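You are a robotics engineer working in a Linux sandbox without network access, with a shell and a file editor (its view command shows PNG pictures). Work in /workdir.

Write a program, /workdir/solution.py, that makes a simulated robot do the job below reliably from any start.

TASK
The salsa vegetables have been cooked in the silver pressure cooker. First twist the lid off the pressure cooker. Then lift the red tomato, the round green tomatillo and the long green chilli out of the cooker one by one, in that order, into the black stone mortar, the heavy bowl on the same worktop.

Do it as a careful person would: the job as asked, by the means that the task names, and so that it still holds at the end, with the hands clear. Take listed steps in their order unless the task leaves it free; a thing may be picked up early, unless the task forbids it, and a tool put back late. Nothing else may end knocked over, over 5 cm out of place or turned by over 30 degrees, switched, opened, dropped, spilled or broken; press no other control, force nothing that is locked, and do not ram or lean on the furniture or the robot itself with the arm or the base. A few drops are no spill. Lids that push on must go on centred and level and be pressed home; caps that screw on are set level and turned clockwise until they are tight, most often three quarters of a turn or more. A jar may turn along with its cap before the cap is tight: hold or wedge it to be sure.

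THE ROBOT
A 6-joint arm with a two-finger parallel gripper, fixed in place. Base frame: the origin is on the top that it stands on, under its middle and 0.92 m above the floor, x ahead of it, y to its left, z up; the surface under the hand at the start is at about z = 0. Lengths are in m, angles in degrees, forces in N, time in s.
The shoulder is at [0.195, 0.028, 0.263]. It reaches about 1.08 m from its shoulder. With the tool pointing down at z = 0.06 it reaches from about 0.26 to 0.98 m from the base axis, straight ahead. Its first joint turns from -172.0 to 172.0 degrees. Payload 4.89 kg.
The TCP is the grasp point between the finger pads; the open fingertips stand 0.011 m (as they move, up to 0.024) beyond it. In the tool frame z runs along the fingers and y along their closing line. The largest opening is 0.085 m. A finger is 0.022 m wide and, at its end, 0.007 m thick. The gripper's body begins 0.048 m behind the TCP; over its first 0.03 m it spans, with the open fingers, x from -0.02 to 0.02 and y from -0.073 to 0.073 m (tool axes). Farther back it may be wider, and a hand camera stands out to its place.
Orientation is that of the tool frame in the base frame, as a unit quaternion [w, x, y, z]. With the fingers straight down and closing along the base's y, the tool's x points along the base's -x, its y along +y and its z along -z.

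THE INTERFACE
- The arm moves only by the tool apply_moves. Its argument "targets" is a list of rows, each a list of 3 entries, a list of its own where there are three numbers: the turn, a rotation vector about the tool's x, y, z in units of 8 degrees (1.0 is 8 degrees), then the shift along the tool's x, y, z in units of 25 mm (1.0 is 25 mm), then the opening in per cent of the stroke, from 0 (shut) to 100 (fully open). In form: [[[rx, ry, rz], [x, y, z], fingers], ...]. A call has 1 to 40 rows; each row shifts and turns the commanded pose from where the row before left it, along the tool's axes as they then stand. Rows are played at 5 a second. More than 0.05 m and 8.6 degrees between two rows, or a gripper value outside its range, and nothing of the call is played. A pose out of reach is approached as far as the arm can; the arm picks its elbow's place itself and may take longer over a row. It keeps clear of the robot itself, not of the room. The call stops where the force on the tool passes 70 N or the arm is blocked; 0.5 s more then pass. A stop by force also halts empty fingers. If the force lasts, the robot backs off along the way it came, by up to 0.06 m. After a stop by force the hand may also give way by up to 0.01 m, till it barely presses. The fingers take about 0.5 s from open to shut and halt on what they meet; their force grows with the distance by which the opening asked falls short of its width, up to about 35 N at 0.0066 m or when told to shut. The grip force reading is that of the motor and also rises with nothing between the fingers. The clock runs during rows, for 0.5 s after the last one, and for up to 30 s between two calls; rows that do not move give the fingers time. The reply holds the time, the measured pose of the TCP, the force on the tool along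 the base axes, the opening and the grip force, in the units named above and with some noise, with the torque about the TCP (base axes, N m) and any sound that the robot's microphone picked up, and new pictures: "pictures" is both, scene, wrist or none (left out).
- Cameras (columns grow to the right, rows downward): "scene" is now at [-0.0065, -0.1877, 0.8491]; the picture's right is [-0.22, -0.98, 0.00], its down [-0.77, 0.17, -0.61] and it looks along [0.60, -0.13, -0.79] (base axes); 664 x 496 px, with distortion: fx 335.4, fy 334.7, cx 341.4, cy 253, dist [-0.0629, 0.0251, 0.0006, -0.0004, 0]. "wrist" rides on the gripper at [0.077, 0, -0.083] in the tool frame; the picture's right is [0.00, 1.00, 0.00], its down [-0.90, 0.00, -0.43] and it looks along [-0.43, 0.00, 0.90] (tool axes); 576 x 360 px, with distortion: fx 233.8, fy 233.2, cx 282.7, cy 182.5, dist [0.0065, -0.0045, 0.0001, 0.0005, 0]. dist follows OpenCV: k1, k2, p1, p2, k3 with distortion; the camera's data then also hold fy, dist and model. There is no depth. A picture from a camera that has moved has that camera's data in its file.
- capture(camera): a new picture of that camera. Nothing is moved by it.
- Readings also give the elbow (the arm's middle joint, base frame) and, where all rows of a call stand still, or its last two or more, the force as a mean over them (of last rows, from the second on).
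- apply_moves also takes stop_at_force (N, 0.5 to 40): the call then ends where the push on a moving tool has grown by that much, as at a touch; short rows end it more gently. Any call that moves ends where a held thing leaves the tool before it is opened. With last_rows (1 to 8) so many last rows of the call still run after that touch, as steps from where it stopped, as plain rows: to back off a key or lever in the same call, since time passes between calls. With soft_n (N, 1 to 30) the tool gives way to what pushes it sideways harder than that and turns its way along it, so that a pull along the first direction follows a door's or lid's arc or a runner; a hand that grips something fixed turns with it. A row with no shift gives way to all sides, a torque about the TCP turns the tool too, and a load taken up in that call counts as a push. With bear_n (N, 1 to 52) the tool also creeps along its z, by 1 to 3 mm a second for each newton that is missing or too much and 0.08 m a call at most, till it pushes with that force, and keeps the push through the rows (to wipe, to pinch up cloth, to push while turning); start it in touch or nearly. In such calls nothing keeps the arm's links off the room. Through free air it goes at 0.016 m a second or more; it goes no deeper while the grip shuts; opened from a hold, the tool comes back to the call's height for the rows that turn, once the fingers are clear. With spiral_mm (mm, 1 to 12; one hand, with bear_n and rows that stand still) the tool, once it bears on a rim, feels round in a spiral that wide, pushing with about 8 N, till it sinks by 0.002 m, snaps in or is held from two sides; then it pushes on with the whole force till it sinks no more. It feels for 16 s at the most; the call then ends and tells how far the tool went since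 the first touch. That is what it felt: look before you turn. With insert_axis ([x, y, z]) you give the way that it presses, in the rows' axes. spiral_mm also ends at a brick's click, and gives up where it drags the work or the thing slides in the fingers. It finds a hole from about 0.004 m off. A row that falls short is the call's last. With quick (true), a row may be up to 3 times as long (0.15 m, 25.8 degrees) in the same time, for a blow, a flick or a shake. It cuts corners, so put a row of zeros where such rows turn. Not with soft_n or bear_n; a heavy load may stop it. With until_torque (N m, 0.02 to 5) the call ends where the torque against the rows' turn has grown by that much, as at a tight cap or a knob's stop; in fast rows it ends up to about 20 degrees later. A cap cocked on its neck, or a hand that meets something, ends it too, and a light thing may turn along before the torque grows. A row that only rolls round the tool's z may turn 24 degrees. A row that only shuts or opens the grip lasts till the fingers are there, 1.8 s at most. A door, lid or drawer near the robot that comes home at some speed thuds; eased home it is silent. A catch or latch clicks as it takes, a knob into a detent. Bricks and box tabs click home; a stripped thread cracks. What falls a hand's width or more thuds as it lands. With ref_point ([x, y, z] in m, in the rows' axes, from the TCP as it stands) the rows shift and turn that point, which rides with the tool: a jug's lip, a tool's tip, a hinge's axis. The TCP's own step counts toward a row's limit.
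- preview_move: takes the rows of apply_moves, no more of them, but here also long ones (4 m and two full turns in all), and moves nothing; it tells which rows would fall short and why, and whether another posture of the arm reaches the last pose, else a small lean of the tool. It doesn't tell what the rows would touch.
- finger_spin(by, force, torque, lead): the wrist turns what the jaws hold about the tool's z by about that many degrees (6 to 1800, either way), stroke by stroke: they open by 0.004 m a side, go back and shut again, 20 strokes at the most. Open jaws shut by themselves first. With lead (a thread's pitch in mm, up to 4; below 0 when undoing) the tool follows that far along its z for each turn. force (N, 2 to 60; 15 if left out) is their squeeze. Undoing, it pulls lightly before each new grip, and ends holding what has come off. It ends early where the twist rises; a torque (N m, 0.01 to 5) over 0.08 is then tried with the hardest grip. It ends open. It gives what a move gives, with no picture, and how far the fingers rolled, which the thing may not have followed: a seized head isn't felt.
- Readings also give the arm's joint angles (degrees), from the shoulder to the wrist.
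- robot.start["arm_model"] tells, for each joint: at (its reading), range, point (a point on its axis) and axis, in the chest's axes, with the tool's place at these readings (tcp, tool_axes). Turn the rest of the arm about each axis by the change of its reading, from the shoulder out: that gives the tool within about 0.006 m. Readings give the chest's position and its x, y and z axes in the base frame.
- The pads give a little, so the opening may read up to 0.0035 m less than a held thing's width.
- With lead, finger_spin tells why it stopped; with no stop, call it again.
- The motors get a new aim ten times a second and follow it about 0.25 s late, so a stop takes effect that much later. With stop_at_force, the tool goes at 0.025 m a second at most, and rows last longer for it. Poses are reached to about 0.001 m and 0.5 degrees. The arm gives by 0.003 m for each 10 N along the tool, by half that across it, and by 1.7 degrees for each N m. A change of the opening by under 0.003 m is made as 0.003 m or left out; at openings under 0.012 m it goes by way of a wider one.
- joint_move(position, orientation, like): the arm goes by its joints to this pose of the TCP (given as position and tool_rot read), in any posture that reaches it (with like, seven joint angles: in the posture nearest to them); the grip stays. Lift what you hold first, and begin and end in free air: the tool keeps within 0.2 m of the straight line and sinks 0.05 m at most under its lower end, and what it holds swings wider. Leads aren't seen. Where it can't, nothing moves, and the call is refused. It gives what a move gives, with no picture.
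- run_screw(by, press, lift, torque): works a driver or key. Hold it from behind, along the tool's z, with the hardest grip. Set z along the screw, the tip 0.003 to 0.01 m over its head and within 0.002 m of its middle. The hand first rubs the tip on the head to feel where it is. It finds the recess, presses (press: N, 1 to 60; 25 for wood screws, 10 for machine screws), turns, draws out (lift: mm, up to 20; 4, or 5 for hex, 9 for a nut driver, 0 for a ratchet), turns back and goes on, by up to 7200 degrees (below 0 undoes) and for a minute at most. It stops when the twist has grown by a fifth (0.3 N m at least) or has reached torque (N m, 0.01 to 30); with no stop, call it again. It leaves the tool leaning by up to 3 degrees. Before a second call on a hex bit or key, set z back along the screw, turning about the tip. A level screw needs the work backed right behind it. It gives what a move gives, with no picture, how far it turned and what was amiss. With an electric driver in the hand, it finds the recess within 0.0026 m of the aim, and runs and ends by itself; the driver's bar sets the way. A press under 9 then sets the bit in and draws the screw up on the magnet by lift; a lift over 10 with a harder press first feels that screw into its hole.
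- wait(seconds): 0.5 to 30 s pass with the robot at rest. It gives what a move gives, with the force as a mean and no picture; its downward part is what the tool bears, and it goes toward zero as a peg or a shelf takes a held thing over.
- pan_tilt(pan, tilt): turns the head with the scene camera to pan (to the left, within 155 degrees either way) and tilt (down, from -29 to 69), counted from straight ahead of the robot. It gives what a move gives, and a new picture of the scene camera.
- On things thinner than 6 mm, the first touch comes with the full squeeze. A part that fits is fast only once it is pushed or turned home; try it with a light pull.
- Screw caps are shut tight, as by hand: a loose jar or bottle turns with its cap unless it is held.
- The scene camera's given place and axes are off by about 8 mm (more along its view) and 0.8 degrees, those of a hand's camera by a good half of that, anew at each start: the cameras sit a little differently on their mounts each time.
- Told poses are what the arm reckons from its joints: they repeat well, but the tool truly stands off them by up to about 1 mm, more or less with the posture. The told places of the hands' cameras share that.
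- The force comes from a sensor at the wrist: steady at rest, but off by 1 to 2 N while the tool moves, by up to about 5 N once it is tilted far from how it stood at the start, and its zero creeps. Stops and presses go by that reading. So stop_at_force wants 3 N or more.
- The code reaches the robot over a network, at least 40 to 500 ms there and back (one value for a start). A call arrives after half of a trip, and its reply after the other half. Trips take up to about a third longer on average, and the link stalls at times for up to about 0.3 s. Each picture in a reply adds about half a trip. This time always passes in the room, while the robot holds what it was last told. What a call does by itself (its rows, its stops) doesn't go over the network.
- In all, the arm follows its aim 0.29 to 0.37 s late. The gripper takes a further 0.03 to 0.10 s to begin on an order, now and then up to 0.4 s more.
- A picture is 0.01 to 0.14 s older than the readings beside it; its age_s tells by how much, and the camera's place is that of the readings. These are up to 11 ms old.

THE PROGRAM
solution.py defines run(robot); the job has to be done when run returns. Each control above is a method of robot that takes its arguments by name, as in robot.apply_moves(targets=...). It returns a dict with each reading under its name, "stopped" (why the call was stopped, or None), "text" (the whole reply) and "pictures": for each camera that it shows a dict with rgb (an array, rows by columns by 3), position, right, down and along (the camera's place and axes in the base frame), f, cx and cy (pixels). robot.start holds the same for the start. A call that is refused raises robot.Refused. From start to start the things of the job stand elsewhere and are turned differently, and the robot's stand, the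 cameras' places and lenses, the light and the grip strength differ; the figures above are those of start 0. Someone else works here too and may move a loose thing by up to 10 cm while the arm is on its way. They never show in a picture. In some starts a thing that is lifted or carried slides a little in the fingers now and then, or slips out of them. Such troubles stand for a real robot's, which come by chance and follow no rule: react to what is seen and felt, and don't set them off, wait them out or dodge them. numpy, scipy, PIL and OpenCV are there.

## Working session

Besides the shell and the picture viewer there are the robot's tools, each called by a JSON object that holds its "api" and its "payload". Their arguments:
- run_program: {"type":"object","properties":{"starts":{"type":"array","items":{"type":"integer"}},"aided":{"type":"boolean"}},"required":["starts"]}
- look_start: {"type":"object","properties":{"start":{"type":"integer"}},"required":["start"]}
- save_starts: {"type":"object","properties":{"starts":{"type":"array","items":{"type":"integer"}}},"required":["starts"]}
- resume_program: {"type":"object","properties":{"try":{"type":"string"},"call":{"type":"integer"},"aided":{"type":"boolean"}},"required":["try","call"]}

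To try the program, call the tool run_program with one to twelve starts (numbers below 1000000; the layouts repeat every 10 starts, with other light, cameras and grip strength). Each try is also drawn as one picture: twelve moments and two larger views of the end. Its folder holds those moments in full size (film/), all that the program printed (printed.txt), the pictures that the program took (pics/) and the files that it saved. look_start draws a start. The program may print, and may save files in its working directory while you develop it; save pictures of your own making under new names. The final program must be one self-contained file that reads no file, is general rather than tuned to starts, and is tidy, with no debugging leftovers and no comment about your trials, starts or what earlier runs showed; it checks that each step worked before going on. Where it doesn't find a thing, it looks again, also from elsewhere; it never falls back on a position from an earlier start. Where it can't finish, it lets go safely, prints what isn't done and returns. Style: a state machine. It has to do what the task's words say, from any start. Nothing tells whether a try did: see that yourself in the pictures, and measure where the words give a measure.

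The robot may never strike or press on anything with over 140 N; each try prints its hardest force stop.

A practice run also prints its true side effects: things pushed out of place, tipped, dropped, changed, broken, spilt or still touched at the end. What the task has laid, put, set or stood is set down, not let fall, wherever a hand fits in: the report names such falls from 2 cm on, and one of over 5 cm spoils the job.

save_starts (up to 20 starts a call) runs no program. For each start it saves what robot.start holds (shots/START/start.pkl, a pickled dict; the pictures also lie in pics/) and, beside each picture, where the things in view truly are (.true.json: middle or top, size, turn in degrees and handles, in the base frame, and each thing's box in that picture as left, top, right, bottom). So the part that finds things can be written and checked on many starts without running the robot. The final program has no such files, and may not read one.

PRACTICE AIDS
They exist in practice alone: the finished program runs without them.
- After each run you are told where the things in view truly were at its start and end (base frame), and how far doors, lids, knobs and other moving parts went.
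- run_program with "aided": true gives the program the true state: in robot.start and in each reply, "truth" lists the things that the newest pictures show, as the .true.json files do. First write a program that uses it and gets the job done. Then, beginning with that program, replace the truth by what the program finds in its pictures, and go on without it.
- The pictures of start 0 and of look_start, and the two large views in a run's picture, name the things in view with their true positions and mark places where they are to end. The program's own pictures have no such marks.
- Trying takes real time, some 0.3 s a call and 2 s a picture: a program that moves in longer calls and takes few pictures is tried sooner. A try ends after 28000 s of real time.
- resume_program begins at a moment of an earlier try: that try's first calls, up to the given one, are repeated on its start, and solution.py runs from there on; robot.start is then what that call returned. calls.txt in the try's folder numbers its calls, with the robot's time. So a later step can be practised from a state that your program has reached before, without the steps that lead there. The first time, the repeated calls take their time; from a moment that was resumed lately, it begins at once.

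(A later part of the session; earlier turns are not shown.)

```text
truly, at the start (base frame, m): pressure cooker middle [0.534, -0.491, 0.075], turned 45.0 degrees; lava stone mortar middle [0.788, 0.123, 0.05], turned 46.0 degrees; tortilla press lid middle [0.885, 0.009, 0.143], turned to 112.0 degrees (shut 0.0, open 112.0); stone pestle middle [0.629, 0.205, 0.052], turned 45.0 degrees; tongs middle [0.742, -0.056, 0.015], turned 135.0 degrees
truly, at the end (base frame, m): pressure cooker middle [0.532, -0.492, 0.075], turned 44.0 degrees; plum tomato middle [0.784, 0.098, 0.067], turned -29.0 degrees; lava stone mortar middle [0.788, 0.123, 0.05], turned 46.0 degrees; tomatillo middle [0.8, 0.152, 0.064], turned -174.0 degrees; jalapeno chilli middle [0.755, 0.142, 0.057], turned -126.0 degrees; tortilla press lid middle [0.885, 0.009, 0.143], turned to 112.0 degrees (shut 0.0, open 112.0); serrano chilli middle [0.941, 0.19, 0.008], turned 61.0 degrees; serrano chilli middle [0.965, 0.166, 0.008], turned 53.0 degrees; stone pestle middle [0.629, 0.205, 0.052], turned 45.0 degrees; tongs middle [0.742, -0.056, 0.015], turned 135.0 degrees; tortilla press middle [0.979, -0.088, 0.025], turned 45.0 degrees
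truly, parts that move: tortilla press lid turns from 0 (shut) to 112 (open) degrees: 112 at the start, 112 to 112 on the way, 112 at the end
r [ 0.4814 -0.4384  0.    ] lid -1.8 pot -46.4 gap 44.6
> find_lid_room 72.7
   room [([0.478, -0.165, 0.0], -2), ([0.61, -0.201, 0.0], -2), ([0.55, -0.153, 0.0], -17)]
> inspect_cooker 77.2
   cooker [ 0.4815 -0.4382  0.    ] lid -2.0 pot -46.4 gap 44.4
> lift_lid 81.1
   feel False 87.1 [0.4814, -0.438, 0.2069] [0.5, -0.3, 1.3] 0.0552 0.0
> lay_lid_down 93.7
   feel False 106.6 [0.4779, -0.1648, 0.0869] [0.3, -0.4, -4.5] 0.0281 32.9
   feel True 111.2 [0.478, -0.1644, 0.0559] [0.6, -0.3, -3.5] 0.0281 33.2
> inspect_cooker 115.3
   cooker [ 0.4817 -0.4368  0.    ] lid -2.0 pot -46.4 gap 44.4
> fetch 121.3
    plan_grasp ('tomato', [0.4504, -0.4061, 0.029], 48, [0.4504, -0.4061, 0.029], [[9.0, 5.0, -0.0], 138.0], 0.085, 0.0088)
   feel False 139.7 [0.4505, -0.408, 0.0396] [1.2, -0.5, 0.7] 0.0847 0.0
   feel False 141.8 [0.4502, -0.4061, 0.0289] [0.1, 0.6, 0.5] 0.0847 0.0
   grip True 146.9 [0.4504, -0.4064, 0.0303] [-0.5, 1.2, 4.0] 0.0677 7.6
> deliver 148.9
    plan_set_down ([-0.006, -0.018, 0.071], 69, [])
   feel False 169.9 [0.7834, 0.1038, 0.1222] [0.8, 0.0, 0.4] 0.0677 7.1
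   feel True 176.4 [0.7833, 0.1037, 0.0694] [0.8, -0.3, 1.3] 0.0677 7.9
> check_mortar 180.3
> fetch 186.0
    plan_grasp ('tomatillo', [0.4845, -0.4424, 0.026], 92, [0.4847, -0.4427, 0.0304], [[4.0, 3.0, -0.0], -58.0], 0.064, 0.0072)
   feel False 205.8 [0.4843, -0.4425, 0.042] [1.3, 0.6, 1.2] 0.0643 0.1
   feel False 207.9 [0.4851, -0.4428, 0.0308] [0.2, -0.3, 0.8] 0.0643 0.0
   grip True 213.1 [0.4852, -0.4428, 0.0313] [-0.1, 0.4, 3.8] 0.0425 11.4
> deliver 215.0
    plan_set_down ([0.006, 0.03, 0.072], 79, ['tomato'])
   feel False 233.6 [0.7944, 0.1513, 0.123] [0.8, -0.7, 0.7] 0.0425 11.1
   feel True 240.3 [0.7937, 0.1511, 0.0697] [1.3, 0.0, 1.3] 0.0425 10.8
> check_mortar 244.4
> fetch 250.5
    plan_grasp ('chilli', [0.5092, -0.4754, 0.0185], 54, [0.5053, -0.4726, 0.0366], [[-9.0, -12.0, 0.0], -126.0], 0.041999999999999996, 0.0076)
   feel False 271.8 [0.5046, -0.4719, 0.0482] [1.1, -0.4, 1.1] 0.0415 0.0
   feel False 274.1 [0.5045, -0.4719, 0.0367] [0.8, -0.6, 1.3] 0.0415 0.1
   grip True 278.8 [0.5045, -0.4718, 0.0369] [1.2, -0.6, 1.7] 0.0223 9.0
> deliver 280.8
    plan_set_down ([-0.036, 0.024, 0.104], 59, ['tomato', 'tomatillo'])
   feel False 299.4 [0.754, 0.1468, 0.1304] [1.1, -0.1, 0.7] 0.0223 8.7
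   feel True 305.9 [0.7538, 0.1466, 0.0788] [1.3, -0.3, 1.4] 0.0223 8.4
> check_mortar 310.0
Done: the lid is off and the tomato, tomatillo and chilli are in the mortar.

start 8: the program ran to its end; ended at 312 s after 121 calls; force stops 0; side effects: none; picture: runs/025_start8/film.png
truly, at the start (base frame, m): pressure cooker middle [0.569, -0.527, 0.075], turned 45.0 degrees; lava stone mortar middle [0.806, 0.127, 0.05], turned 45.0 degrees; stone pestle middle [0.665, 0.17, 0.052], turned 45.0 degrees
truly, at the end (base frame, m): pressure cooker middle [0.568, -0.528, 0.075], turned 45.0 degrees; plum tomato middle [0.787, 0.14, 0.067], turned -124.0 degrees; lava stone mortar middle [0.806, 0.127, 0.05], turned 45.0 degrees; tomatillo middle [0.838, 0.122, 0.064], turned 89.0 degrees; jalapeno chilli middle [0.805, 0.085, 0.057], turned 172.0 degrees; tortilla press lid middle [0.921, -0.026, 0.143], turned to 112.0 degrees (shut 0.0, open 112.0); stone pestle middle [0.665, 0.17, 0.052], turned 45.0 degrees; serrano chilli middle [0.977, 0.155, 0.008], turned 61.0 degrees; serrano chilli middle [1.0, 0.131, 0.008], turned 53.0 degrees; tongs middle [0.777, -0.091, 0.015], turned 135.0 degrees; clay casserole middle [0.725, 0.357, 0.022], turned 135.0 degrees
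truly, parts that move: tortilla press lid turns from 0 (shut) to 112 (open) degrees: 112 at the start, 112 to 112 on the way, 112 at the end
ker 69.0
   cooker [ 0.5159 -0.4746  0.    ] lid -1.4 pot -44.8 gap 43.4
> find_lid_room 74.3
   room [([0.525, -0.154, 0.0], -1), ([0.549, -0.082, 0.0], -31)]
> inspect_cooker 78.7
   cooker [ 0.5161 -0.4739  0.    ] lid -1.6 pot -44.8 gap 43.2
> lift_lid 82.7
   feel False 88.7 [0.5158, -0.4731, 0.2079] [0.5, -0.2, 0.4] 0.0554 0.0
> lay_lid_down 95.5
   feel False 109.2 [0.5249, -0.1542, 0.0864] [0.2, -0.1, -4.4] 0.0281 29.8
   feel True 113.3 [0.5246, -0.1539, 0.0601] [-0.7, -0.3, -1.3] 0.0281 29.5
> inspect_cooker 117.4
   cooker [ 0.5163 -0.473   0.    ] lid -1.6 pot -44.8 gap 43.2
> fetch 125.2
    plan_grasp ('tomato', [0.4836, -0.4427, 0.029], 49, [0.4836, -0.4427, 0.029], [[9.0, 6.0, -0.0], 139.0], 0.085, 0.0078)
   feel False 144.2 [0.4823, -0.4457, 0.0403] [0.2, -0.4, -0.2] 0.085 0.0
   feel False 146.4 [0.4834, -0.4434, 0.0294] [0.2, -0.8, 0.0] 0.085 0.1
   grip True 151.6 [0.4835, -0.4437, 0.0302] [0.1, -0.9, 2.2] 0.0675 8.0
> deliver 153.6
    plan_set_down ([-0.018, 0.006, 0.072], -21, [])
   feel False 173.7 [0.7898, 0.1358, 0.1225] [0.1, -0.4, -0.6] 0.0663 6.1
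   feel True 179.9 [0.7903, 0.1353, 0.0724] [0.0, -0.5, 1.1] 0.0663 6.3
> check_mortar 184.1
> fetch 188.8
    plan_grasp ('tomatillo', [0.5186, -0.4778, 0.026], 96, [0.5188, -0.4781, 0.0304], [[4.0, 3.0, -0.0], -54.0], 0.064, 0.0094)
   feel False 207.2 [0.5191, -0.478, 0.0433] [0.8, -0.4, 0.2] 0.0644 0.0
   feel False 209.4 [0.5192, -0.4776, 0.031] [0.3, -0.5, 0.1] 0.0644 0.1
   grip True 214.6 [0.5192, -0.4776, 0.0315] [0.4, -0.6, 0.9] 0.0429 10.2
> deliver 216.5
    plan_set_down ([0.03, -0.006, 0.073], -11, ['tomato'])
   feel False 233.9 [0.8371, 0.1227, 0.124] [0.0, -0.6, -0.2] 0.0425 10.1
   feel True 240.7 [0.8371, 0.1225, 0.0701] [0.7, -0.5, 0.2] 0.0425 10.5
> check_mortar 244.8
> fetch 249.3
    plan_grasp ('chilli', [0.5449, -0.5095, 0.0185], 55, [0.5409, -0.5067, 0.0366], [[-8.0, -12.0, 0.0], -125.0], 0.041999999999999996, 0.0085)
   feel False 270.1 [0.5382, -0.5055, 0.0488] [0.0, -0.7, 1.0] 0.0421 0.0
   feel False 272.5 [0.5414, -0.5069, 0.0366] [0.1, -0.7, 0.9] 0.0421 0.1
   grip True 276.9 [0.5413, -0.5069, 0.0368] [0.1, -0.6, 1.3] 0.0222 7.4
> deliver 278.9
    plan_set_down ([0.0, -0.042, 0.098], -1, ['tomato', 'tomatillo'])
   feel False 296.6 [0.8065, 0.0878, 0.1294] [0.4, -0.1, 0.1] 0.0218 6.9
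   feel True 303.1 [0.8067, 0.0882, 0.0783] [-0.7, 0.1, 1.6] 0.0218 6.7
> check_mortar 307.1
Done: the lid is off and the tomato, tomatillo and chilli are in the mortar.

start 9: the program ran to its end; ended at 312 s after 134 calls; force stops 0; side effects: plum tomato broken; picture: runs/025_start9/film.png
truly, at the start (base frame, m): pressure cooker middle [0.534, -0.491, 0.075], turned 45.0 degrees; lava stone mortar middle [0.796, 0.107, 0.05], turned -42.0 degrees; pressure cooker lid middle [0.53, -0.488, 0.178], turned 45.0 degrees
truly, at the end (base frame, m): pressure cooker middle [0.532, -0.491, 0.075], turned 42.0 degrees; plum tomato middle [0.777, 0.102, 0.067], turned -76.0 degrees; lava stone mortar middle [0.796, 0.107, 0.05], turned -43.0 degrees; tomatillo middle [0.829, 0.11, 0.064], turned 121.0 degrees; jalapeno chilli middle [0.797, 0.145, 0.057], turned 172.0 degrees; tortilla press lid middle [0.885, 0.009, 0.143], turned to 112.0 degrees (shut 0.0, open 112.0); serrano chilli middle [0.941, 0.191, 0.008], turned 61.0 degrees; serrano chilli middle [0.964, 0.167, 0.008], turned 53.0 degrees; stone pestle middle [0.629, 0.205, 0.052], turned 45.0 degrees; tongs middle [0.742, -0.056, 0.015], turned 135.0 degrees; tortilla press middle [0.979, -0.088, 0.025], turned 45.0 degrees
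truly, parts that move: tortilla press lid turns from 0 (shut) to 112 (open) degrees: 112 at the start, 112 to 112 on the way, 112 at the end
  ] lid -5.0 pot -48.2 gap 43.2
> lift_lid 93.3
   feel False 98.7 [0.4834, -0.4351, 0.2071] [0.4, 0.0, 0.6] 0.0553 0.0
> lay_lid_down 105.0
   feel False 117.6 [0.4806, -0.162, 0.086] [0.5, -0.3, -4.2] 0.028 44.4
   feel True 121.8 [0.4806, -0.1617, 0.0576] [0.6, -0.5, -5.1] 0.028 45.0
> inspect_cooker 125.6
   cooker [ 0.4844 -0.4342  0.    ] lid -5.0 pot -48.2 gap 43.2
> fetch 131.4
    plan_grasp ('tomato', [0.4536, -0.4026, 0.029], 47, [0.4536, -0.4026, 0.029], [[9.0, 5.0, -0.0], 136.0], 0.085, 0.0084)
   feel False 149.1 [0.4533, -0.4042, 0.0403] [0.2, -0.3, 0.2] 0.0853 0.0
   feel False 151.0 [0.4534, -0.4042, 0.028] [0.5, 0.5, 0.2] 0.0853 0.1
   STOP stopped in row 1: the held thing left the tool; the commanded pose is 
   STOP stopped in row 1: the held thing left the tool; the commanded pose is 
   STOP stopped in row 1: the held thing left the tool; the commanded pose is 
   grip True 159.4 [0.4535, -0.4048, 0.0291] [0.2, 0.1, 3.8] 0.0592 10.9
> deliver 161.2
    plan_set_down ([-0.018, -0.006, 0.072], 18, [])
   feel False 179.6 [0.7791, 0.1011, 0.1241] [0.4, 0.1, -0.4] 0.0592 11.3
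   feel True 186.2 [0.7791, 0.1011, 0.0688] [0.4, 0.0, 1.0] 0.0592 10.7
> check_mortar 190.0
> fetch 194.4
    plan_grasp ('tomatillo', [0.4867, -0.4396, 0.026], 92, [0.4869, -0.4399, 0.0304], [[4.0, 3.0, -0.0], -58.0], 0.064, 0.0078)
   feel False 212.9 [0.4856, -0.4402, 0.0421] [0.7, -0.3, 0.7] 0.064 0.0
   feel False 214.9 [0.4858, -0.4405, 0.0304] [0.4, 0.2, 0.3] 0.064 0.0
   grip True 221.2 [0.4858, -0.4405, 0.0311] [0.2, 0.8, 2.8] 0.0415 12.2
> deliver 223.0
    plan_set_down ([0.03, 0.006, 0.072], 8, ['tomato'])
   feel False 238.6 [0.8271, 0.1134, 0.1224] [0.5, 0.5, -0.3] 0.04 5.8
   feel True 244.9 [0.8273, 0.1128, 0.0717] [0.9, 0.2, 0.5] 0.04 5.9
> check_mortar 248.6
> fetch 252.4
    plan_grasp ('chilli', [0.5109, -0.4735, 0.0185], 53, [0.507, -0.4705, 0.0366], [[-9.0, -12.0, 0.0], -127.0], 0.041999999999999996, 0.0083)
   feel False 272.6 [0.5066, -0.4703, 0.0493] [0.5, 0.3, 1.1] 0.0415 0.0
   feel False 274.8 [0.5068, -0.4705, 0.0369] [0.6, -0.2, 0.8] 0.0415 0.0
   grip True 279.5 [0.5068, -0.4704, 0.0371] [0.3, 0.1, 1.0] 0.0225 11.0
> deliver 281.3
    plan_set_down ([0.006, 0.042, 0.104], -2, ['tomato', 'tomatillo'])
   feel False 297.6 [0.8023, 0.1483, 0.1296] [0.4, 0.7, 0.0] 0.022 9.9
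   feel True 303.9 [0.8024, 0.148, 0.0786] [0.1, -0.1, 1.2] 0.022 9.8
> check_mortar 307.6
Done: the lid is off and the tomato, tomatillo and chilli are in the mortar.

start 10: the program ran to its end; ended at 293 s after 123 calls; force stops 0; side effects: none; picture: runs/025_start10/film.png
truly, at the start (base frame, m): pressure cooker middle [0.534, -0.491, 0.075], turned 45.0 degrees; lava stone mortar middle [0.793, 0.122, 0.05], turned -45.0 degrees; pressure cooker lid middle [0.53, -0.488, 0.178], turned 45.0 degrees
truly, at the end (base frame, m): pressure cooker middle [0.533, -0.489, 0.075], turned 41.0 degrees; plum tomato middle [0.766, 0.13, 0.067], turned -113.0 degrees; lava stone mortar middle [0.793, 0.122, 0.05], turned -45.0 degrees; tomatillo middle [0.809, 0.098, 0.064], turned 59.0 degrees; jalapeno chilli middle [0.819, 0.144, 0.057], turned 122.0 degrees; tortilla press lid middle [0.885, 0.009, 0.143], turned to 112.0 degrees (shut 0.0, open 112.0); serrano chilli middle [0.941, 0.191, 0.008], turned 61.0 degrees; serrano chilli middle [0.964, 0.167, 0.008], turned 53.0 degrees; stone pestle middle [0.629, 0.205, 0.052], turned 45.0 degrees; tongs middle [0.742, -0.056, 0.015], turned 135.0 degrees; tortilla press middle [0.979, -0.088, 0.025], turned 45.0 degrees
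truly, parts that move: tortilla press lid turns from 0 (shut) to 112 (open) degrees: 112 at the start, 112 to 112 on the way, 112 at the end
.0] 0.0552 0.1
> lay_lid_down 83.6
   feel False 96.3 [0.4806, -0.1469, 0.0861] [-0.2, -0.4, -5.1] 0.028 39.8
   feel True 100.4 [0.4808, -0.1468, 0.0584] [-0.1, -0.1, -5.0] 0.028 39.8
> inspect_cooker 104.1
   cooker [ 0.4854 -0.4309  0.    ] lid -4.6 pot -48.8 gap 44.2
> fetch 109.9
    plan_grasp ('tomato', [0.4554, -0.3986, 0.029], 45, [0.4554, -0.3986, 0.029], [[7.0, 7.0, -0.0], 135.0], 0.085, 0.0073)
   feel False 127.2 [0.457, -0.3991, 0.0404] [0.0, -1.1, 0.8] 0.0852 0.1
   feel False 129.2 [0.4572, -0.3987, 0.0279] [-0.3, -0.7, 0.5] 0.0852 0.1
   STOP stopped in row 1: the held thing left the tool; the commanded pose is 
   grip True 134.8 [0.4574, -0.399, 0.0284] [0.0, -0.4, 2.7] 0.066 8.0
   STOP stopped in row 5: the held thing left the tool; the commanded pose is 
   grip True 139.0 [0.4569, -0.3985, 0.0573] [-0.3, -0.9, -0.1] 0.064 8.8
> deliver 139.0
    plan_set_down ([-0.024, 0.006, 0.072], -11, [])
   feel False 157.5 [0.7679, 0.1297, 0.1223] [-0.2, -0.4, -1.0] 0.0632 6.2
   feel True 162.9 [0.7682, 0.1297, 0.0798] [0.3, -0.3, -0.1] 0.0632 7.2
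> check_mortar 166.7
> fetch 170.8
    plan_grasp ('tomatillo', [0.488, -0.4355, 0.026], 93, [0.4883, -0.4358, 0.0304], [[4.0, 3.0, -0.0], -57.0], 0.064, 0.0101)
   feel False 189.2 [0.4887, -0.4356, 0.0427] [-0.5, -0.5, 0.5] 0.0644 0.1
   feel False 191.2 [0.4888, -0.4358, 0.0307] [-0.4, -0.6, 0.2] 0.0644 0.1
   STOP stopped in row 1: the held thing left the tool; the commanded pose is 
   grip True 196.7 [0.4889, -0.4354, 0.0315] [-0.5, -0.4, 1.2] 0.0424 15.7
> deliver 198.5
    plan_set_down ([0.018, -0.024, 0.073], -51, ['tomato'])
   feel False 215.7 [0.8085, 0.0992, 0.1238] [0.0, -0.1, -0.6] 0.0408 8.9
   feel True 222.3 [0.8087, 0.0986, 0.0703] [-0.7, -0.4, -0.6] 0.0408 8.6
> check_mortar 226.2
> fetch 231.4
    plan_grasp ('chilli', [0.512, -0.4681, 0.0185], 52, [0.5081, -0.4652, 0.0366], [[-9.0, -12.0, 0.0], -128.0], 0.041999999999999996, 0.0089)
   feel False 251.6 [0.5087, -0.4649, 0.0489] [-0.5, 0.5, -0.9] 0.042 0.1
   feel False 253.8 [0.5087, -0.4648, 0.0366] [-0.2, 0.6, -0.6] 0.042 0.1
   grip True 258.7 [0.5087, -0.4647, 0.0369] [-0.4, 0.4, -0.9] 0.0224 8.8
> deliver 260.5
    plan_set_down ([0.03, 0.024, 0.093], -51, ['tomato', 'tomatillo'])
   feel False 278.3 [0.8229, 0.1458, 0.1313] [0.0, -0.5, -0.4] 0.0216 7.1
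   feel True 284.3 [0.8232, 0.1457, 0.0809] [-0.4, -0.4, -0.1] 0.0216 6.9
> check_mortar 288.1
Done: the lid is off and the tomato, tomatillo and chilli are in the mortar.

start 11: the program ran to its end; ended at 312 s after 120 calls; force stops 0; side effects: none; picture: runs/025_start11/film.png
truly, at the start (base frame, m): pressure cooker middle [0.569, -0.527, 0.075], turned 45.0 degrees; lava stone mortar middle [0.808, 0.083, 0.05], turned 46.0 degrees; stone pestle middle [0.665, 0.17, 0.052], turned 45.0 degrees; tortilla press lid middle [0.921, -0.026, 0.143], turned to 112.0 degrees (shut 0.0, open 112.0); tongs middle [0.777, -0.091, 0.015], turned 135.0 degrees
truly, at the end (base frame, m): pressure cooker middle [0.568, -0.528, 0.075], turned 44.0 degrees; plum tomato middle [0.803, 0.097, 0.067], turned -167.0 degrees; lava stone mortar middle [0.808, 0.083, 0.05], turned 46.0 degrees; tomatillo middle [0.827, 0.051, 0.064], turned 36.0 degrees; jalapeno chilli middle [0.776, 0.054, 0.057], turned 121.0 degrees; tortilla press lid middle [0.921, -0.026, 0.143], turned to 112.0 degrees (shut 0.0, open 112.0); stone pestle middle [0.665, 0.17, 0.052], turned 45.0 degrees; serrano chilli middle [0.977, 0.155, 0.008], turned 61.0 degrees; serrano chilli middle [1.0, 0.131, 0.008], turned 53.0 degrees; tongs middle [0.777, -0.091, 0.015], turned 135.0 degrees; tortilla press middle [1.014, -0.123, 0.025], turned 45.0 degrees
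truly, parts that move: tortilla press lid turns from 0 (shut) to 112 (open) degrees: 112 at the start, 112 to 112 on the way, 112 at the end
6
> lift_lid 79.2
   feel False 85.0 [0.5168, -0.4748, 0.2077] [-1.0, -0.4, 0.3] 0.0553 0.1
> lay_lid_down 91.4
   feel False 104.3 [0.5723, -0.2132, 0.0865] [-0.2, -0.3, -4.5] 0.0279 28.8
   feel True 108.8 [0.5729, -0.2133, 0.0567] [-0.1, -0.5, -4.6] 0.0279 28.5
> inspect_cooker 112.8
   cooker [ 0.5165 -0.4739  0.    ] lid -1.0 pot -45.6 gap 44.6
> fetch 118.6
    plan_grasp ('tomato', [0.4846, -0.4437, 0.029], 49, [0.4846, -0.4437, 0.029], [[7.0, 8.0, -0.0], 139.0], 0.085, 0.0078)
   feel False 136.7 [0.4846, -0.444, 0.0407] [0.1, 0.1, 0.3] 0.0852 0.1
   feel False 138.8 [0.4849, -0.4442, 0.0287] [0.0, 0.5, 0.4] 0.0852 0.1
   STOP stopped in row 1: the held thing left the tool; the commanded pose is 
   STOP stopped in row 1: the held thing left the tool; the commanded pose is 
   grip True 146.8 [0.4844, -0.4443, 0.029] [-1.0, 0.6, 3.3] 0.064 8.1
> deliver 148.7
    plan_set_down ([-0.006, 0.012, 0.071], -64, [])
   feel False 168.4 [0.8027, 0.0949, 0.1217] [-0.5, -0.7, -0.8] 0.0632 5.8
   feel True 174.7 [0.8025, 0.0951, 0.0702] [-0.8, 0.1, 0.3] 0.0632 5.6
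> check_mortar 178.7
> fetch 184.4
    plan_grasp ('tomatillo', [0.5189, -0.4788, 0.026], 94, [0.5191, -0.4791, 0.0304], [[4.0, 3.0, -0.0], -56.0], 0.064, 0.0084)
   feel False 203.7 [0.52, -0.4777, 0.0427] [0.0, 0.1, 0.2] 0.0644 0.0
   feel False 205.8 [0.5197, -0.4776, 0.0309] [-0.5, -0.5, 0.2] 0.0644 0.0
   grip True 212.8 [0.5198, -0.4776, 0.0313] [-0.8, 0.4, 2.7] 0.0424 12.2
> deliver 214.7
    plan_set_down ([0.012, -0.03, 0.073], -64, ['tomato'])
   feel False 232.6 [0.8192, 0.0516, 0.1236] [-0.5, -0.2, -0.3] 0.042 11.2
   feel True 239.2 [0.8195, 0.0511, 0.0699] [-0.6, -0.9, 0.4] 0.042 11.6
> check_mortar 243.2
> fetch 249.1
    plan_grasp ('chilli', [0.5458, -0.5098, 0.0185], 55, [0.5418, -0.5071, 0.0366], [[-9.0, -12.0, 0.0], -125.0], 0.041999999999999996, 0.0078)
   feel False 268.8 [0.5401, -0.5053, 0.048] [-1.5, -0.6, -0.2] 0.0424 0.0
   feel False 270.9 [0.5417, -0.5069, 0.0373] [-1.0, -0.8, -0.1] 0.0424 0.0
   STOP stopped in row 1: the held thing left the tool; the commanded pose is 
   grip True 275.9 [0.5409, -0.5067, 0.0377] [-1.4, -0.6, -0.5] 0.0224 8.6
> deliver 277.8
    plan_set_down ([-0.03, -0.03, 0.11], -54, ['tomato', 'tomatillo'])
   feel False 296.1 [0.7795, 0.0525, 0.1307] [-0.3, -0.7, -0.3] 0.022 8.4
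   feel True 302.6 [0.7801, 0.0523, 0.0783] [-0.2, -0.1, 0.4] 0.022 8.2
> check_mortar 306.6
Done: the lid is off and the tomato, tomatillo and chilli are in the mortar.

start 12: the program ran to its end; ended at 297 s after 121 calls; force stops 0; side effects: none; picture: runs/025_start12/film.png
truly, at the start (base frame, m): pressure cooker middle [0.569, -0.527, 0.075], turned 45.0 degrees; lava stone mortar middle [0.838, 0.073, 0.05], turned -43.0 degrees
truly, at the end (base frame, m): pressure cooker middle [0.567, -0.525, 0.075], turned 41.0 degrees; plum tomato middle [0.826, 0.096, 0.067], turned -149.0 degrees; lava stone mortar middle [0.838, 0.073, 0.05], turned -43.0 degrees; tomatillo middle [0.858, 0.047, 0.064], turned 44.0 degrees; jalapeno chilli middle [0.81, 0.043, 0.057], turned 128.0 degrees; tortilla press lid middle [0.921, -0.026, 0.143], turned to 112.0 degrees (shut 0.0, open 112.0); stone pestle middle [0.665, 0.17, 0.052], turned 45.0 degrees; serrano chilli middle [0.977, 0.155, 0.008], turned 61.0 degrees; serrano chilli middle [1.0, 0.131, 0.008], turned 53.0 degrees; tongs middle [0.777, -0.091, 0.015], turned 135.0 degrees; tortilla press middle [1.014, -0.123, 0.025], turned 45.0 degrees
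truly, parts that move: tortilla press lid turns from 0 (shut) to 112 (open) degrees: 112 at the start, 112 to 112 on the way, 112 at the end
4667  0.    ] lid -5.0 pot -49.4 gap 44.4
> find_lid_room 67.1
   room [([0.54, -0.182, 0.0], -5), ([0.612, -0.194, 0.0], -20), ([0.672, -0.242, 0.0], -5)]
> inspect_cooker 71.0
   cooker [ 0.5181 -0.4669  0.    ] lid -5.0 pot -49.4 gap 44.4
> lift_lid 74.6
   feel False 80.2 [0.5177, -0.467, 0.2081] [-0.3, -0.2, -0.1] 0.0551 0.0
> lay_lid_down 86.3
   feel False 99.1 [0.5401, -0.181, 0.0868] [0.0, -0.5, -5.4] 0.0279 41.3
   feel True 103.4 [0.5398, -0.1813, 0.057] [0.7, -0.6, -4.9] 0.0279 41.4
> inspect_cooker 107.2
   cooker [ 0.5186 -0.4656  0.    ] lid -5.0 pot -49.4 gap 44.4
> fetch 113.2
    plan_grasp ('tomato', [0.4898, -0.433, 0.029], -135, [0.4898, -0.433, 0.029], [[9.0, 5.0, -0.0], 134.0], 0.085, 0.0087)
   feel False 130.8 [0.4896, -0.4345, 0.0398] [0.0, -0.1, 0.0] 0.0853 0.0
   feel False 132.8 [0.4895, -0.4345, 0.0279] [0.3, 0.2, 0.1] 0.0853 0.0
   grip True 138.3 [0.4897, -0.4348, 0.0287] [0.2, 0.7, 4.4] 0.0673 9.2
> deliver 140.1
    plan_set_down ([-0.012, 0.018, 0.072], -55, [])
   feel False 160.0 [0.8255, 0.0921, 0.1235] [0.3, -0.2, -0.5] 0.0673 8.6
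   feel True 166.7 [0.8257, 0.0923, 0.0685] [0.2, -0.4, 0.4] 0.0673 8.6
> check_mortar 170.5
> fetch 175.9
    plan_grasp ('tomatillo', [0.5212, -0.4702, 0.026], 92, [0.5214, -0.4705, 0.0304], [[4.0, 3.0, -0.0], -58.0], 0.064, 0.0101)
   feel False 194.3 [0.5213, -0.4691, 0.0428] [0.3, -0.5, 0.2] 0.0643 0.0
   feel False 196.3 [0.5213, -0.4691, 0.031] [0.4, -0.1, 0.0] 0.0643 0.1
   grip True 201.4 [0.5213, -0.4692, 0.0315] [0.1, -0.1, 0.6] 0.0425 13.5
> deliver 203.2
    plan_set_down ([0.018, -0.024, 0.073], -55, ['tomato'])
   feel False 220.2 [0.8551, 0.0494, 0.1232] [0.7, -0.6, -0.7] 0.0425 14.6
   feel True 226.7 [0.8545, 0.0488, 0.0697] [0.6, -1.1, 0.5] 0.0425 14.1
> check_mortar 230.5
> fetch 235.9
    plan_grasp ('chilli', [0.5461, -0.5034, 0.0185], 51, [0.5423, -0.5004, 0.0366], [[-9.0, -12.0, 0.0], -129.0], 0.041999999999999996, 0.0075)
   feel False 255.0 [0.5411, -0.4989, 0.0496] [0.8, -0.9, -0.5] 0.0422 0.1
   feel False 257.2 [0.5426, -0.5007, 0.0363] [0.3, -1.2, -0.1] 0.0422 0.1
   grip True 261.4 [0.5426, -0.5007, 0.0367] [0.4, -0.8, 0.8] 0.0224 9.6
> deliver 263.2
    plan_set_down ([-0.024, -0.03, 0.103], -45, ['tomato', 'tomatillo'])
   feel False 280.7 [0.8124, 0.0433, 0.1288] [0.2, -0.6, -0.3] 0.0224 9.2
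   feel True 287.1 [0.8131, 0.0441, 0.0767] [1.1, 0.0, 0.2] 0.0224 8.8
> check_mortar 290.9
Done: the lid is off and the tomato, tomatillo and chilli are in the mortar.

start 13: the program ran to its end; ended at 309 s after 121 calls; force stops 0; side effects: none; picture: runs/025_start13/film.png
truly, at the start (base frame, m): pressure cooker middle [0.534, -0.491, 0.075], turned 45.0 degrees; lava stone mortar middle [0.795, 0.118, 0.05], turned 139.0 degrees; pressure cooker lid middle [0.53, -0.488, 0.178], turned 45.0 degrees
truly, at the end (base frame, m): pressure cooker middle [0.533, -0.489, 0.075], turned 41.0 degrees; plum tomato middle [0.777, 0.132, 0.067], turned -132.0 degrees; lava stone mortar middle [0.796, 0.118, 0.05], turned 139.0 degrees; tomatillo middle [0.825, 0.108, 0.064], turned 64.0 degrees; jalapeno chilli middle [0.788, 0.074, 0.057], turned 162.0 degrees; tortilla press lid middle [0.885, 0.009, 0.143], turned to 112.0 degrees (shut 0.0, open 112.0); serrano chilli middle [0.941, 0.191, 0.008], turned 61.0 degrees; serrano chilli middle [0.964, 0.167, 0.008], turned 53.0 degrees; stone pestle middle [0.629, 0.205, 0.052], turned 45.0 degrees; tongs middle [0.742, -0.056, 0.015], turned 135.0 degrees; tortilla press middle [0.979, -0.088, 0.025], turned 45.0 degrees
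truly, parts that move: tortilla press lid turns from 0 (shut) to 112 (open) degrees: 112 at the start, 112 to 112 on the way, 112 at the end
   0.    ] lid -6.2 pot -49.4 gap 43.2
> find_lid_room 70.8
   room [([0.482, -0.158, 0.0], -36), ([0.482, -0.086, 0.0], -6), ([0.494, -0.014, 0.0], -36)]
> inspect_cooker 75.3
   cooker [ 0.4858 -0.4316  0.    ] lid -6.2 pot -49.4 gap 43.2
> lift_lid 79.2
   feel False 85.0 [0.4862, -0.4315, 0.208] [0.5, -0.4, 1.0] 0.0552 0.0
> lay_lid_down 91.5
   feel False 104.6 [0.4825, -0.1582, 0.0867] [0.4, -0.4, -4.5] 0.028 40.1
   feel True 108.9 [0.4819, -0.1577, 0.0566] [0.4, -0.4, -4.7] 0.028 40.9
> inspect_cooker 113.0
   cooker [ 0.4864 -0.4302  0.    ] lid -6.2 pot -49.4 gap 43.2
> fetch 119.1
    plan_grasp ('tomato', [0.4562, -0.3981, 0.029], -136, [0.4562, -0.3981, 0.029], [[7.0, 7.0, -0.0], 134.0], 0.085, 0.008)
   feel False 137.4 [0.4575, -0.3992, 0.0398] [0.7, -0.3, 0.4] 0.0851 0.0
   feel False 139.5 [0.4569, -0.3979, 0.0293] [0.6, -0.5, 0.6] 0.0851 0.1
   grip True 145.4 [0.4563, -0.3981, 0.0306] [0.6, -0.3, 5.0] 0.0672 10.6
> deliver 147.3
    plan_set_down ([-0.018, 0.012, 0.072], -32, [])
   feel False 167.6 [0.7796, 0.1308, 0.1229] [0.4, -0.3, -0.6] 0.0669 7.6
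   feel True 173.9 [0.7791, 0.1306, 0.0713] [0.5, -0.9, 0.6] 0.0669 8.1
> check_mortar 178.0
> fetch 183.1
    plan_grasp ('tomatillo', [0.4882, -0.4359, 0.026], 97, [0.4884, -0.4362, 0.0304], [[4.0, 3.0, -0.0], -53.0], 0.064, 0.0112)
   feel False 202.5 [0.4871, -0.4342, 0.0434] [0.5, -0.4, 0.1] 0.0644 0.1
   feel False 204.9 [0.489, -0.4356, 0.0304] [0.0, -0.2, 0.5] 0.0644 0.1
   grip True 210.9 [0.489, -0.4357, 0.0305] [0.0, 0.0, 1.5] 0.0417 11.8
> deliver 212.9
    plan_set_down ([0.024, -0.012, 0.072], -32, ['tomato'])
   feel False 230.4 [0.821, 0.1065, 0.1225] [0.2, -0.3, 0.0] 0.0417 11.3
   feel True 236.9 [0.8206, 0.1066, 0.0695] [0.5, 0.0, 0.6] 0.0417 11.1
> check_mortar 241.0
> fetch 246.3
    plan_grasp ('chilli', [0.5129, -0.4683, 0.0185], 51, [0.5092, -0.4653, 0.0366], [[-9.0, -12.0, 0.0], -129.0], 0.041999999999999996, 0.008)
   feel False 267.8 [0.5077, -0.4654, 0.0485] [-0.5, -0.5, 0.1] 0.0423 0.0
   feel False 270.1 [0.5075, -0.4654, 0.0364] [-0.5, -0.4, 0.4] 0.0423 0.0
   grip True 274.1 [0.5075, -0.4654, 0.0366] [-0.3, -0.6, 0.7] 0.0224 10.1
> deliver 276.1
    plan_set_down ([-0.006, -0.042, 0.104], -11, ['tomato', 'tomatillo'])
   feel False 293.4 [0.7915, 0.0775, 0.1288] [0.0, -0.2, 0.1] 0.0216 8.7
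   feel True 299.7 [0.7914, 0.0774, 0.0792] [-0.7, -0.5, 1.3] 0.0216 9.0
> check_mortar 303.8
Done: the lid is off and the tomato, tomatillo and chilli are in the mortar.

start 14: the program ran to its end; ended at 293 s after 123 calls; force stops 0; side effects: none; picture: runs/025_start14/film.png
truly, at the start (base frame, m): pressure cooker middle [0.569, -0.456, 0.075], turned 45.0 degrees; lava stone mortar middle [0.828, 0.152, 0.05], turned 47.0 degrees; pressure cooker lid middle [0.565, -0.452, 0.178], turned 45.0 degrees; tongs middle [0.777, -0.02, 0.015], turned 135.0 degrees
truly, at the end (base frame, m): pressure cooker middle [0.568, -0.458, 0.075], turned 45.0 degrees; plum tomato middle [0.807, 0.16, 0.067], turned -114.0 degrees; lava stone mortar middle [0.828, 0.152, 0.05], turned 47.0 degrees; tomatillo middle [0.859, 0.15, 0.064], turned 97.0 degrees; jalapeno chilli middle [0.83, 0.111, 0.058], turned -176.0 degrees; tortilla press lid middle [0.921, 0.044, 0.143], turned to 112.0 degrees (shut 0.0, open 112.0); stone pestle middle [0.665, 0.24, 0.052], turned 45.0 degrees; serrano chilli middle [0.977, 0.226, 0.008], turned 61.0 degrees; serrano chilli middle [1.0, 0.202, 0.008], turned 53.0 degrees; tongs middle [0.777, -0.02, 0.015], turned 135.0 degrees; tortilla press middle [1.014, -0.052, 0.025], turned 45.0 degrees
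truly, parts that move: tortilla press lid turns from 0 (shut) to 112 (open) degrees: 112 at the start, 112 to 112 on the way, 112 at the end; flour cupboard drawer slides from 0 (shut) to 390 (open) mm: 0 at the start, 0 to 0 on the way, 0 at the end
   room [([0.572, -0.145, 0.0], -16), ([0.644, -0.169, 0.0], -1), ([0.56, -0.073, 0.0], -16)]
> inspect_cooker 71.1
   cooker [ 0.5148 -0.4064  0.    ] lid -0.6 pot -45.2 gap 44.6
> lift_lid 74.7
   feel False 80.1 [0.5151, -0.4065, 0.2073] [-0.1, 0.5, 0.3] 0.0552 0.1
> lay_lid_down 86.5
   feel False 99.1 [0.5717, -0.1447, 0.0871] [-0.1, 0.3, -5.1] 0.028 27.8
   feel True 103.5 [0.5719, -0.1448, 0.0562] [0.2, 0.4, -4.5] 0.028 28.2
> inspect_cooker 107.4
   cooker [ 0.5153 -0.4059  0.    ] lid -0.6 pot -45.2 gap 44.6
> fetch 113.0
    plan_grasp ('tomato', [0.4836, -0.3752, 0.029], 49, [0.4836, -0.3752, 0.029], [[9.0, 6.0, -0.0], 139.0], 0.085, 0.0085)
   feel False 131.9 [0.4832, -0.3782, 0.0402] [-0.3, 0.6, 0.2] 0.0848 0.0
   feel False 133.9 [0.4829, -0.3748, 0.029] [0.1, -0.2, 0.3] 0.0848 0.0
   grip True 139.5 [0.483, -0.3749, 0.0302] [-0.2, 0.1, 4.4] 0.0675 8.4
> deliver 141.3
    plan_set_down ([-0.018, 0.006, 0.071], -20, [])
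   feel False 160.3 [0.8104, 0.1575, 0.1221] [-0.1, 0.1, -0.4] 0.0675 8.2
   feel True 166.7 [0.8104, 0.1574, 0.07] [-0.1, 0.4, 0.4] 0.0675 7.9
> check_mortar 170.5
> fetch 175.2
    plan_grasp ('tomatillo', [0.5185, -0.4106, 0.026], 99, [0.5187, -0.4108, 0.0304], [[4.0, 3.0, -0.0], -51.0], 0.064, 0.0105)
   feel False 193.5 [0.519, -0.4105, 0.0434] [-0.8, 0.0, 0.0] 0.0644 0.1
   feel False 195.5 [0.5191, -0.4106, 0.0315] [-0.5, 0.2, 0.3] 0.0644 0.1
   grip True 200.2 [0.5191, -0.4107, 0.032] [-0.5, 0.3, 1.0] 0.0428 12.6
> deliver 202.0
    plan_set_down ([0.03, 0.0, 0.073], 0, ['tomato'])
   feel False 217.7 [0.8594, 0.1499, 0.125] [-0.5, 0.4, -0.7] 0.0428 12.5
   feel True 224.3 [0.8598, 0.1495, 0.0706] [-0.6, 0.1, -0.2] 0.0428 12.5
> check_mortar 228.2
> fetch 233.2
    plan_grasp ('chilli', [0.5454, -0.4414, 0.0185], 55, [0.5414, -0.4387, 0.0366], [[-9.0, -12.0, 0.0], -125.0], 0.041999999999999996, 0.0072)
   feel False 253.7 [0.5414, -0.4386, 0.0497] [-0.3, 0.3, 0.3] 0.042 0.0
   feel False 255.9 [0.5413, -0.4386, 0.0372] [-0.3, 0.7, -0.5] 0.042 0.1
   STOP stopped in row 1: the held thing left the tool; the commanded pose is 
   grip True 260.1 [0.5413, -0.4386, 0.0374] [-0.1, 0.5, 0.0] 0.0224 7.9
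> deliver 261.9
    plan_set_down ([0.006, -0.042, 0.099], 10, ['tomato', 'tomatillo'])
   feel False 278.7 [0.8346, 0.1089, 0.1297] [0.0, 0.6, 0.4] 0.0224 7.9
   feel True 284.8 [0.835, 0.1092, 0.0803] [-0.7, 0.8, 0.4] 0.0224 8.0
> check_mortar 288.5
Done: the lid is off and the tomato, tomatillo and chilli are in the mortar.

start 15: the program ran to its end; ended at 446 s after 322 calls; force stops 0; side effects: none; picture: runs/025_start15/film.png
truly, at the start (base frame, m): pressure cooker middle [0.498, -0.456, 0.075], turned 45.0 degrees; lava stone mortar middle [0.757, 0.146, 0.05], turned 144.0 degrees; pressure cooker lid middle [0.495, -0.452, 0.178], turned 45.0 degrees
truly, at the end (base frame, m): pressure cooker middle [0.496, -0.459, 0.075], turned 45.0 degrees; plum tomato middle [0.735, 0.151, 0.067], turned -113.0 degrees; lava stone mortar middle [0.757, 0.146, 0.05], turned 144.0 degrees; tomatillo middle [0.781, 0.127, 0.064], turned 59.0 degrees; jalapeno chilli middle [0.78, 0.175, 0.057], turned 134.0 degrees; tortilla press lid middle [0.85, 0.044, 0.143], turned to 112.0 degrees (shut 0.0, open 112.0); serrano chilli middle [0.906, 0.226, 0.008], turned 61.0 degrees; serrano chilli middle [0.929, 0.202, 0.008], turned 53.0 degrees; stone pestle middle [0.594, 0.24, 0.052], turned 45.0 degrees; tongs middle [0.707, -0.02, 0.015], turned 135.0 degrees; clay casserole middle [0.654, 0.428, 0.022], turned 135.0 degrees; tortilla press middle [0.943, -0.052, 0.025], turned 45.0 degrees
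truly, parts that move: tortilla press lid turns from 0 (shut) to 112 (open) degrees: 112 at the start, 112 to 112 on the way, 112 at the end
heck_mortar 162.6
> fetch 167.0
    plan_grasp ('tomatillo', [0.4462, -0.4118, 0.026], 100, [0.4465, -0.4121, 0.0304], [[4.0, 3.0, -0.0], -50.0], 0.064, 0.0116)
   feel False 183.4 [0.4462, -0.4121, 0.0433] [-0.3, -0.2, 0.7] 0.0644 0.0
   feel False 185.3 [0.4462, -0.4121, 0.0307] [-0.2, -0.6, 0.6] 0.0644 0.0
   grip True 189.6 [0.4462, -0.4122, 0.0312] [-0.4, -0.4, 1.0] 0.0428 11.0
> deliver 191.3
    plan_set_down ([0.024, -0.018, 0.072], -39, ['tomato'])
   feel False 210.5 [0.7807, 0.1266, 0.1235] [-0.1, -0.2, -0.5] 0.0428 10.6
   feel True 217.0 [0.7812, 0.1261, 0.0698] [0.0, -0.5, 0.3] 0.0428 9.9
> check_mortar 220.6
> fetch 225.8
    plan_grasp ('chilli', [0.4722, -0.4439, 0.0185], 55, [0.4682, -0.4411, 0.0366], [[-9.0, -12.0, 0.0], -125.0], 0.041999999999999996, 0.0078)
   feel False 245.4 [0.4668, -0.4414, 0.0491] [0.8, -0.7, -0.5] 0.0424 0.0
   feel False 247.5 [0.4668, -0.4415, 0.0368] [0.9, -0.3, -0.4] 0.0424 0.1
   grip True 251.4 [0.4668, -0.4415, 0.0369] [1.1, -0.3, 0.1] 0.0224 8.3
> deliver 253.1
Setback in 'deliver': the mortar is not below the hand.
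> withdraw 271.2
> deliver 271.2
Setback in 'deliver': the mortar is not below the hand.
> withdraw 281.1
> deliver 281.1
Setback in 'deliver': the mortar is not below the hand.
> withdraw 291.0
> deliver 291.0
Setback in 'deliver': the mortar is not below the hand.
> withdraw 300.9
> deliver 300.9
Setback in 'deliver': the mortar is not below the hand.
> withdraw 310.7
> deliver 310.7
Setback in 'deliver': the mortar is not below the hand.
> withdraw 320.6
> deliver 320.6
Setback in 'deliver': the mortar is not below the hand.
> withdraw 330.5
> deliver 330.5
Setback in 'deliver': the mortar is not below the hand.
> withdraw 340.4
> deliver 340.4
Setback in 'deliver': the mortar is not below the hand.
> withdraw 350.3
> deliver 350.3
Setback in 'deliver': the mortar is not below the hand.
> withdraw 360.2
> deliver 360.2
Setback in 'deliver': the mortar is not below the hand.
> withdraw 370.1
> deliver 370.1
Setback in 'deliver': the mortar is not below the hand.
> withdraw 380.0
> deliver 380.0
Setback in 'deliver': the mortar is not below the hand.
> withdraw 389.9
> deliver 389.9
    plan_set_down ([0.03, 0.03, 0.099], -39, ['tomato', 'tomatillo'])
   feel False 406.5 [0.7875, 0.1737, 0.131] [-0.1, -0.7, -0.1] 0.0216 6.4
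   feel True 412.2 [0.7876, 0.1738, 0.0855] [-0.9, -1.4, 0.1] 0.0216 6.1
> check_mortar 415.8
Done: the lid is off and the tomato, tomatillo and chilli are in the mortar.
```

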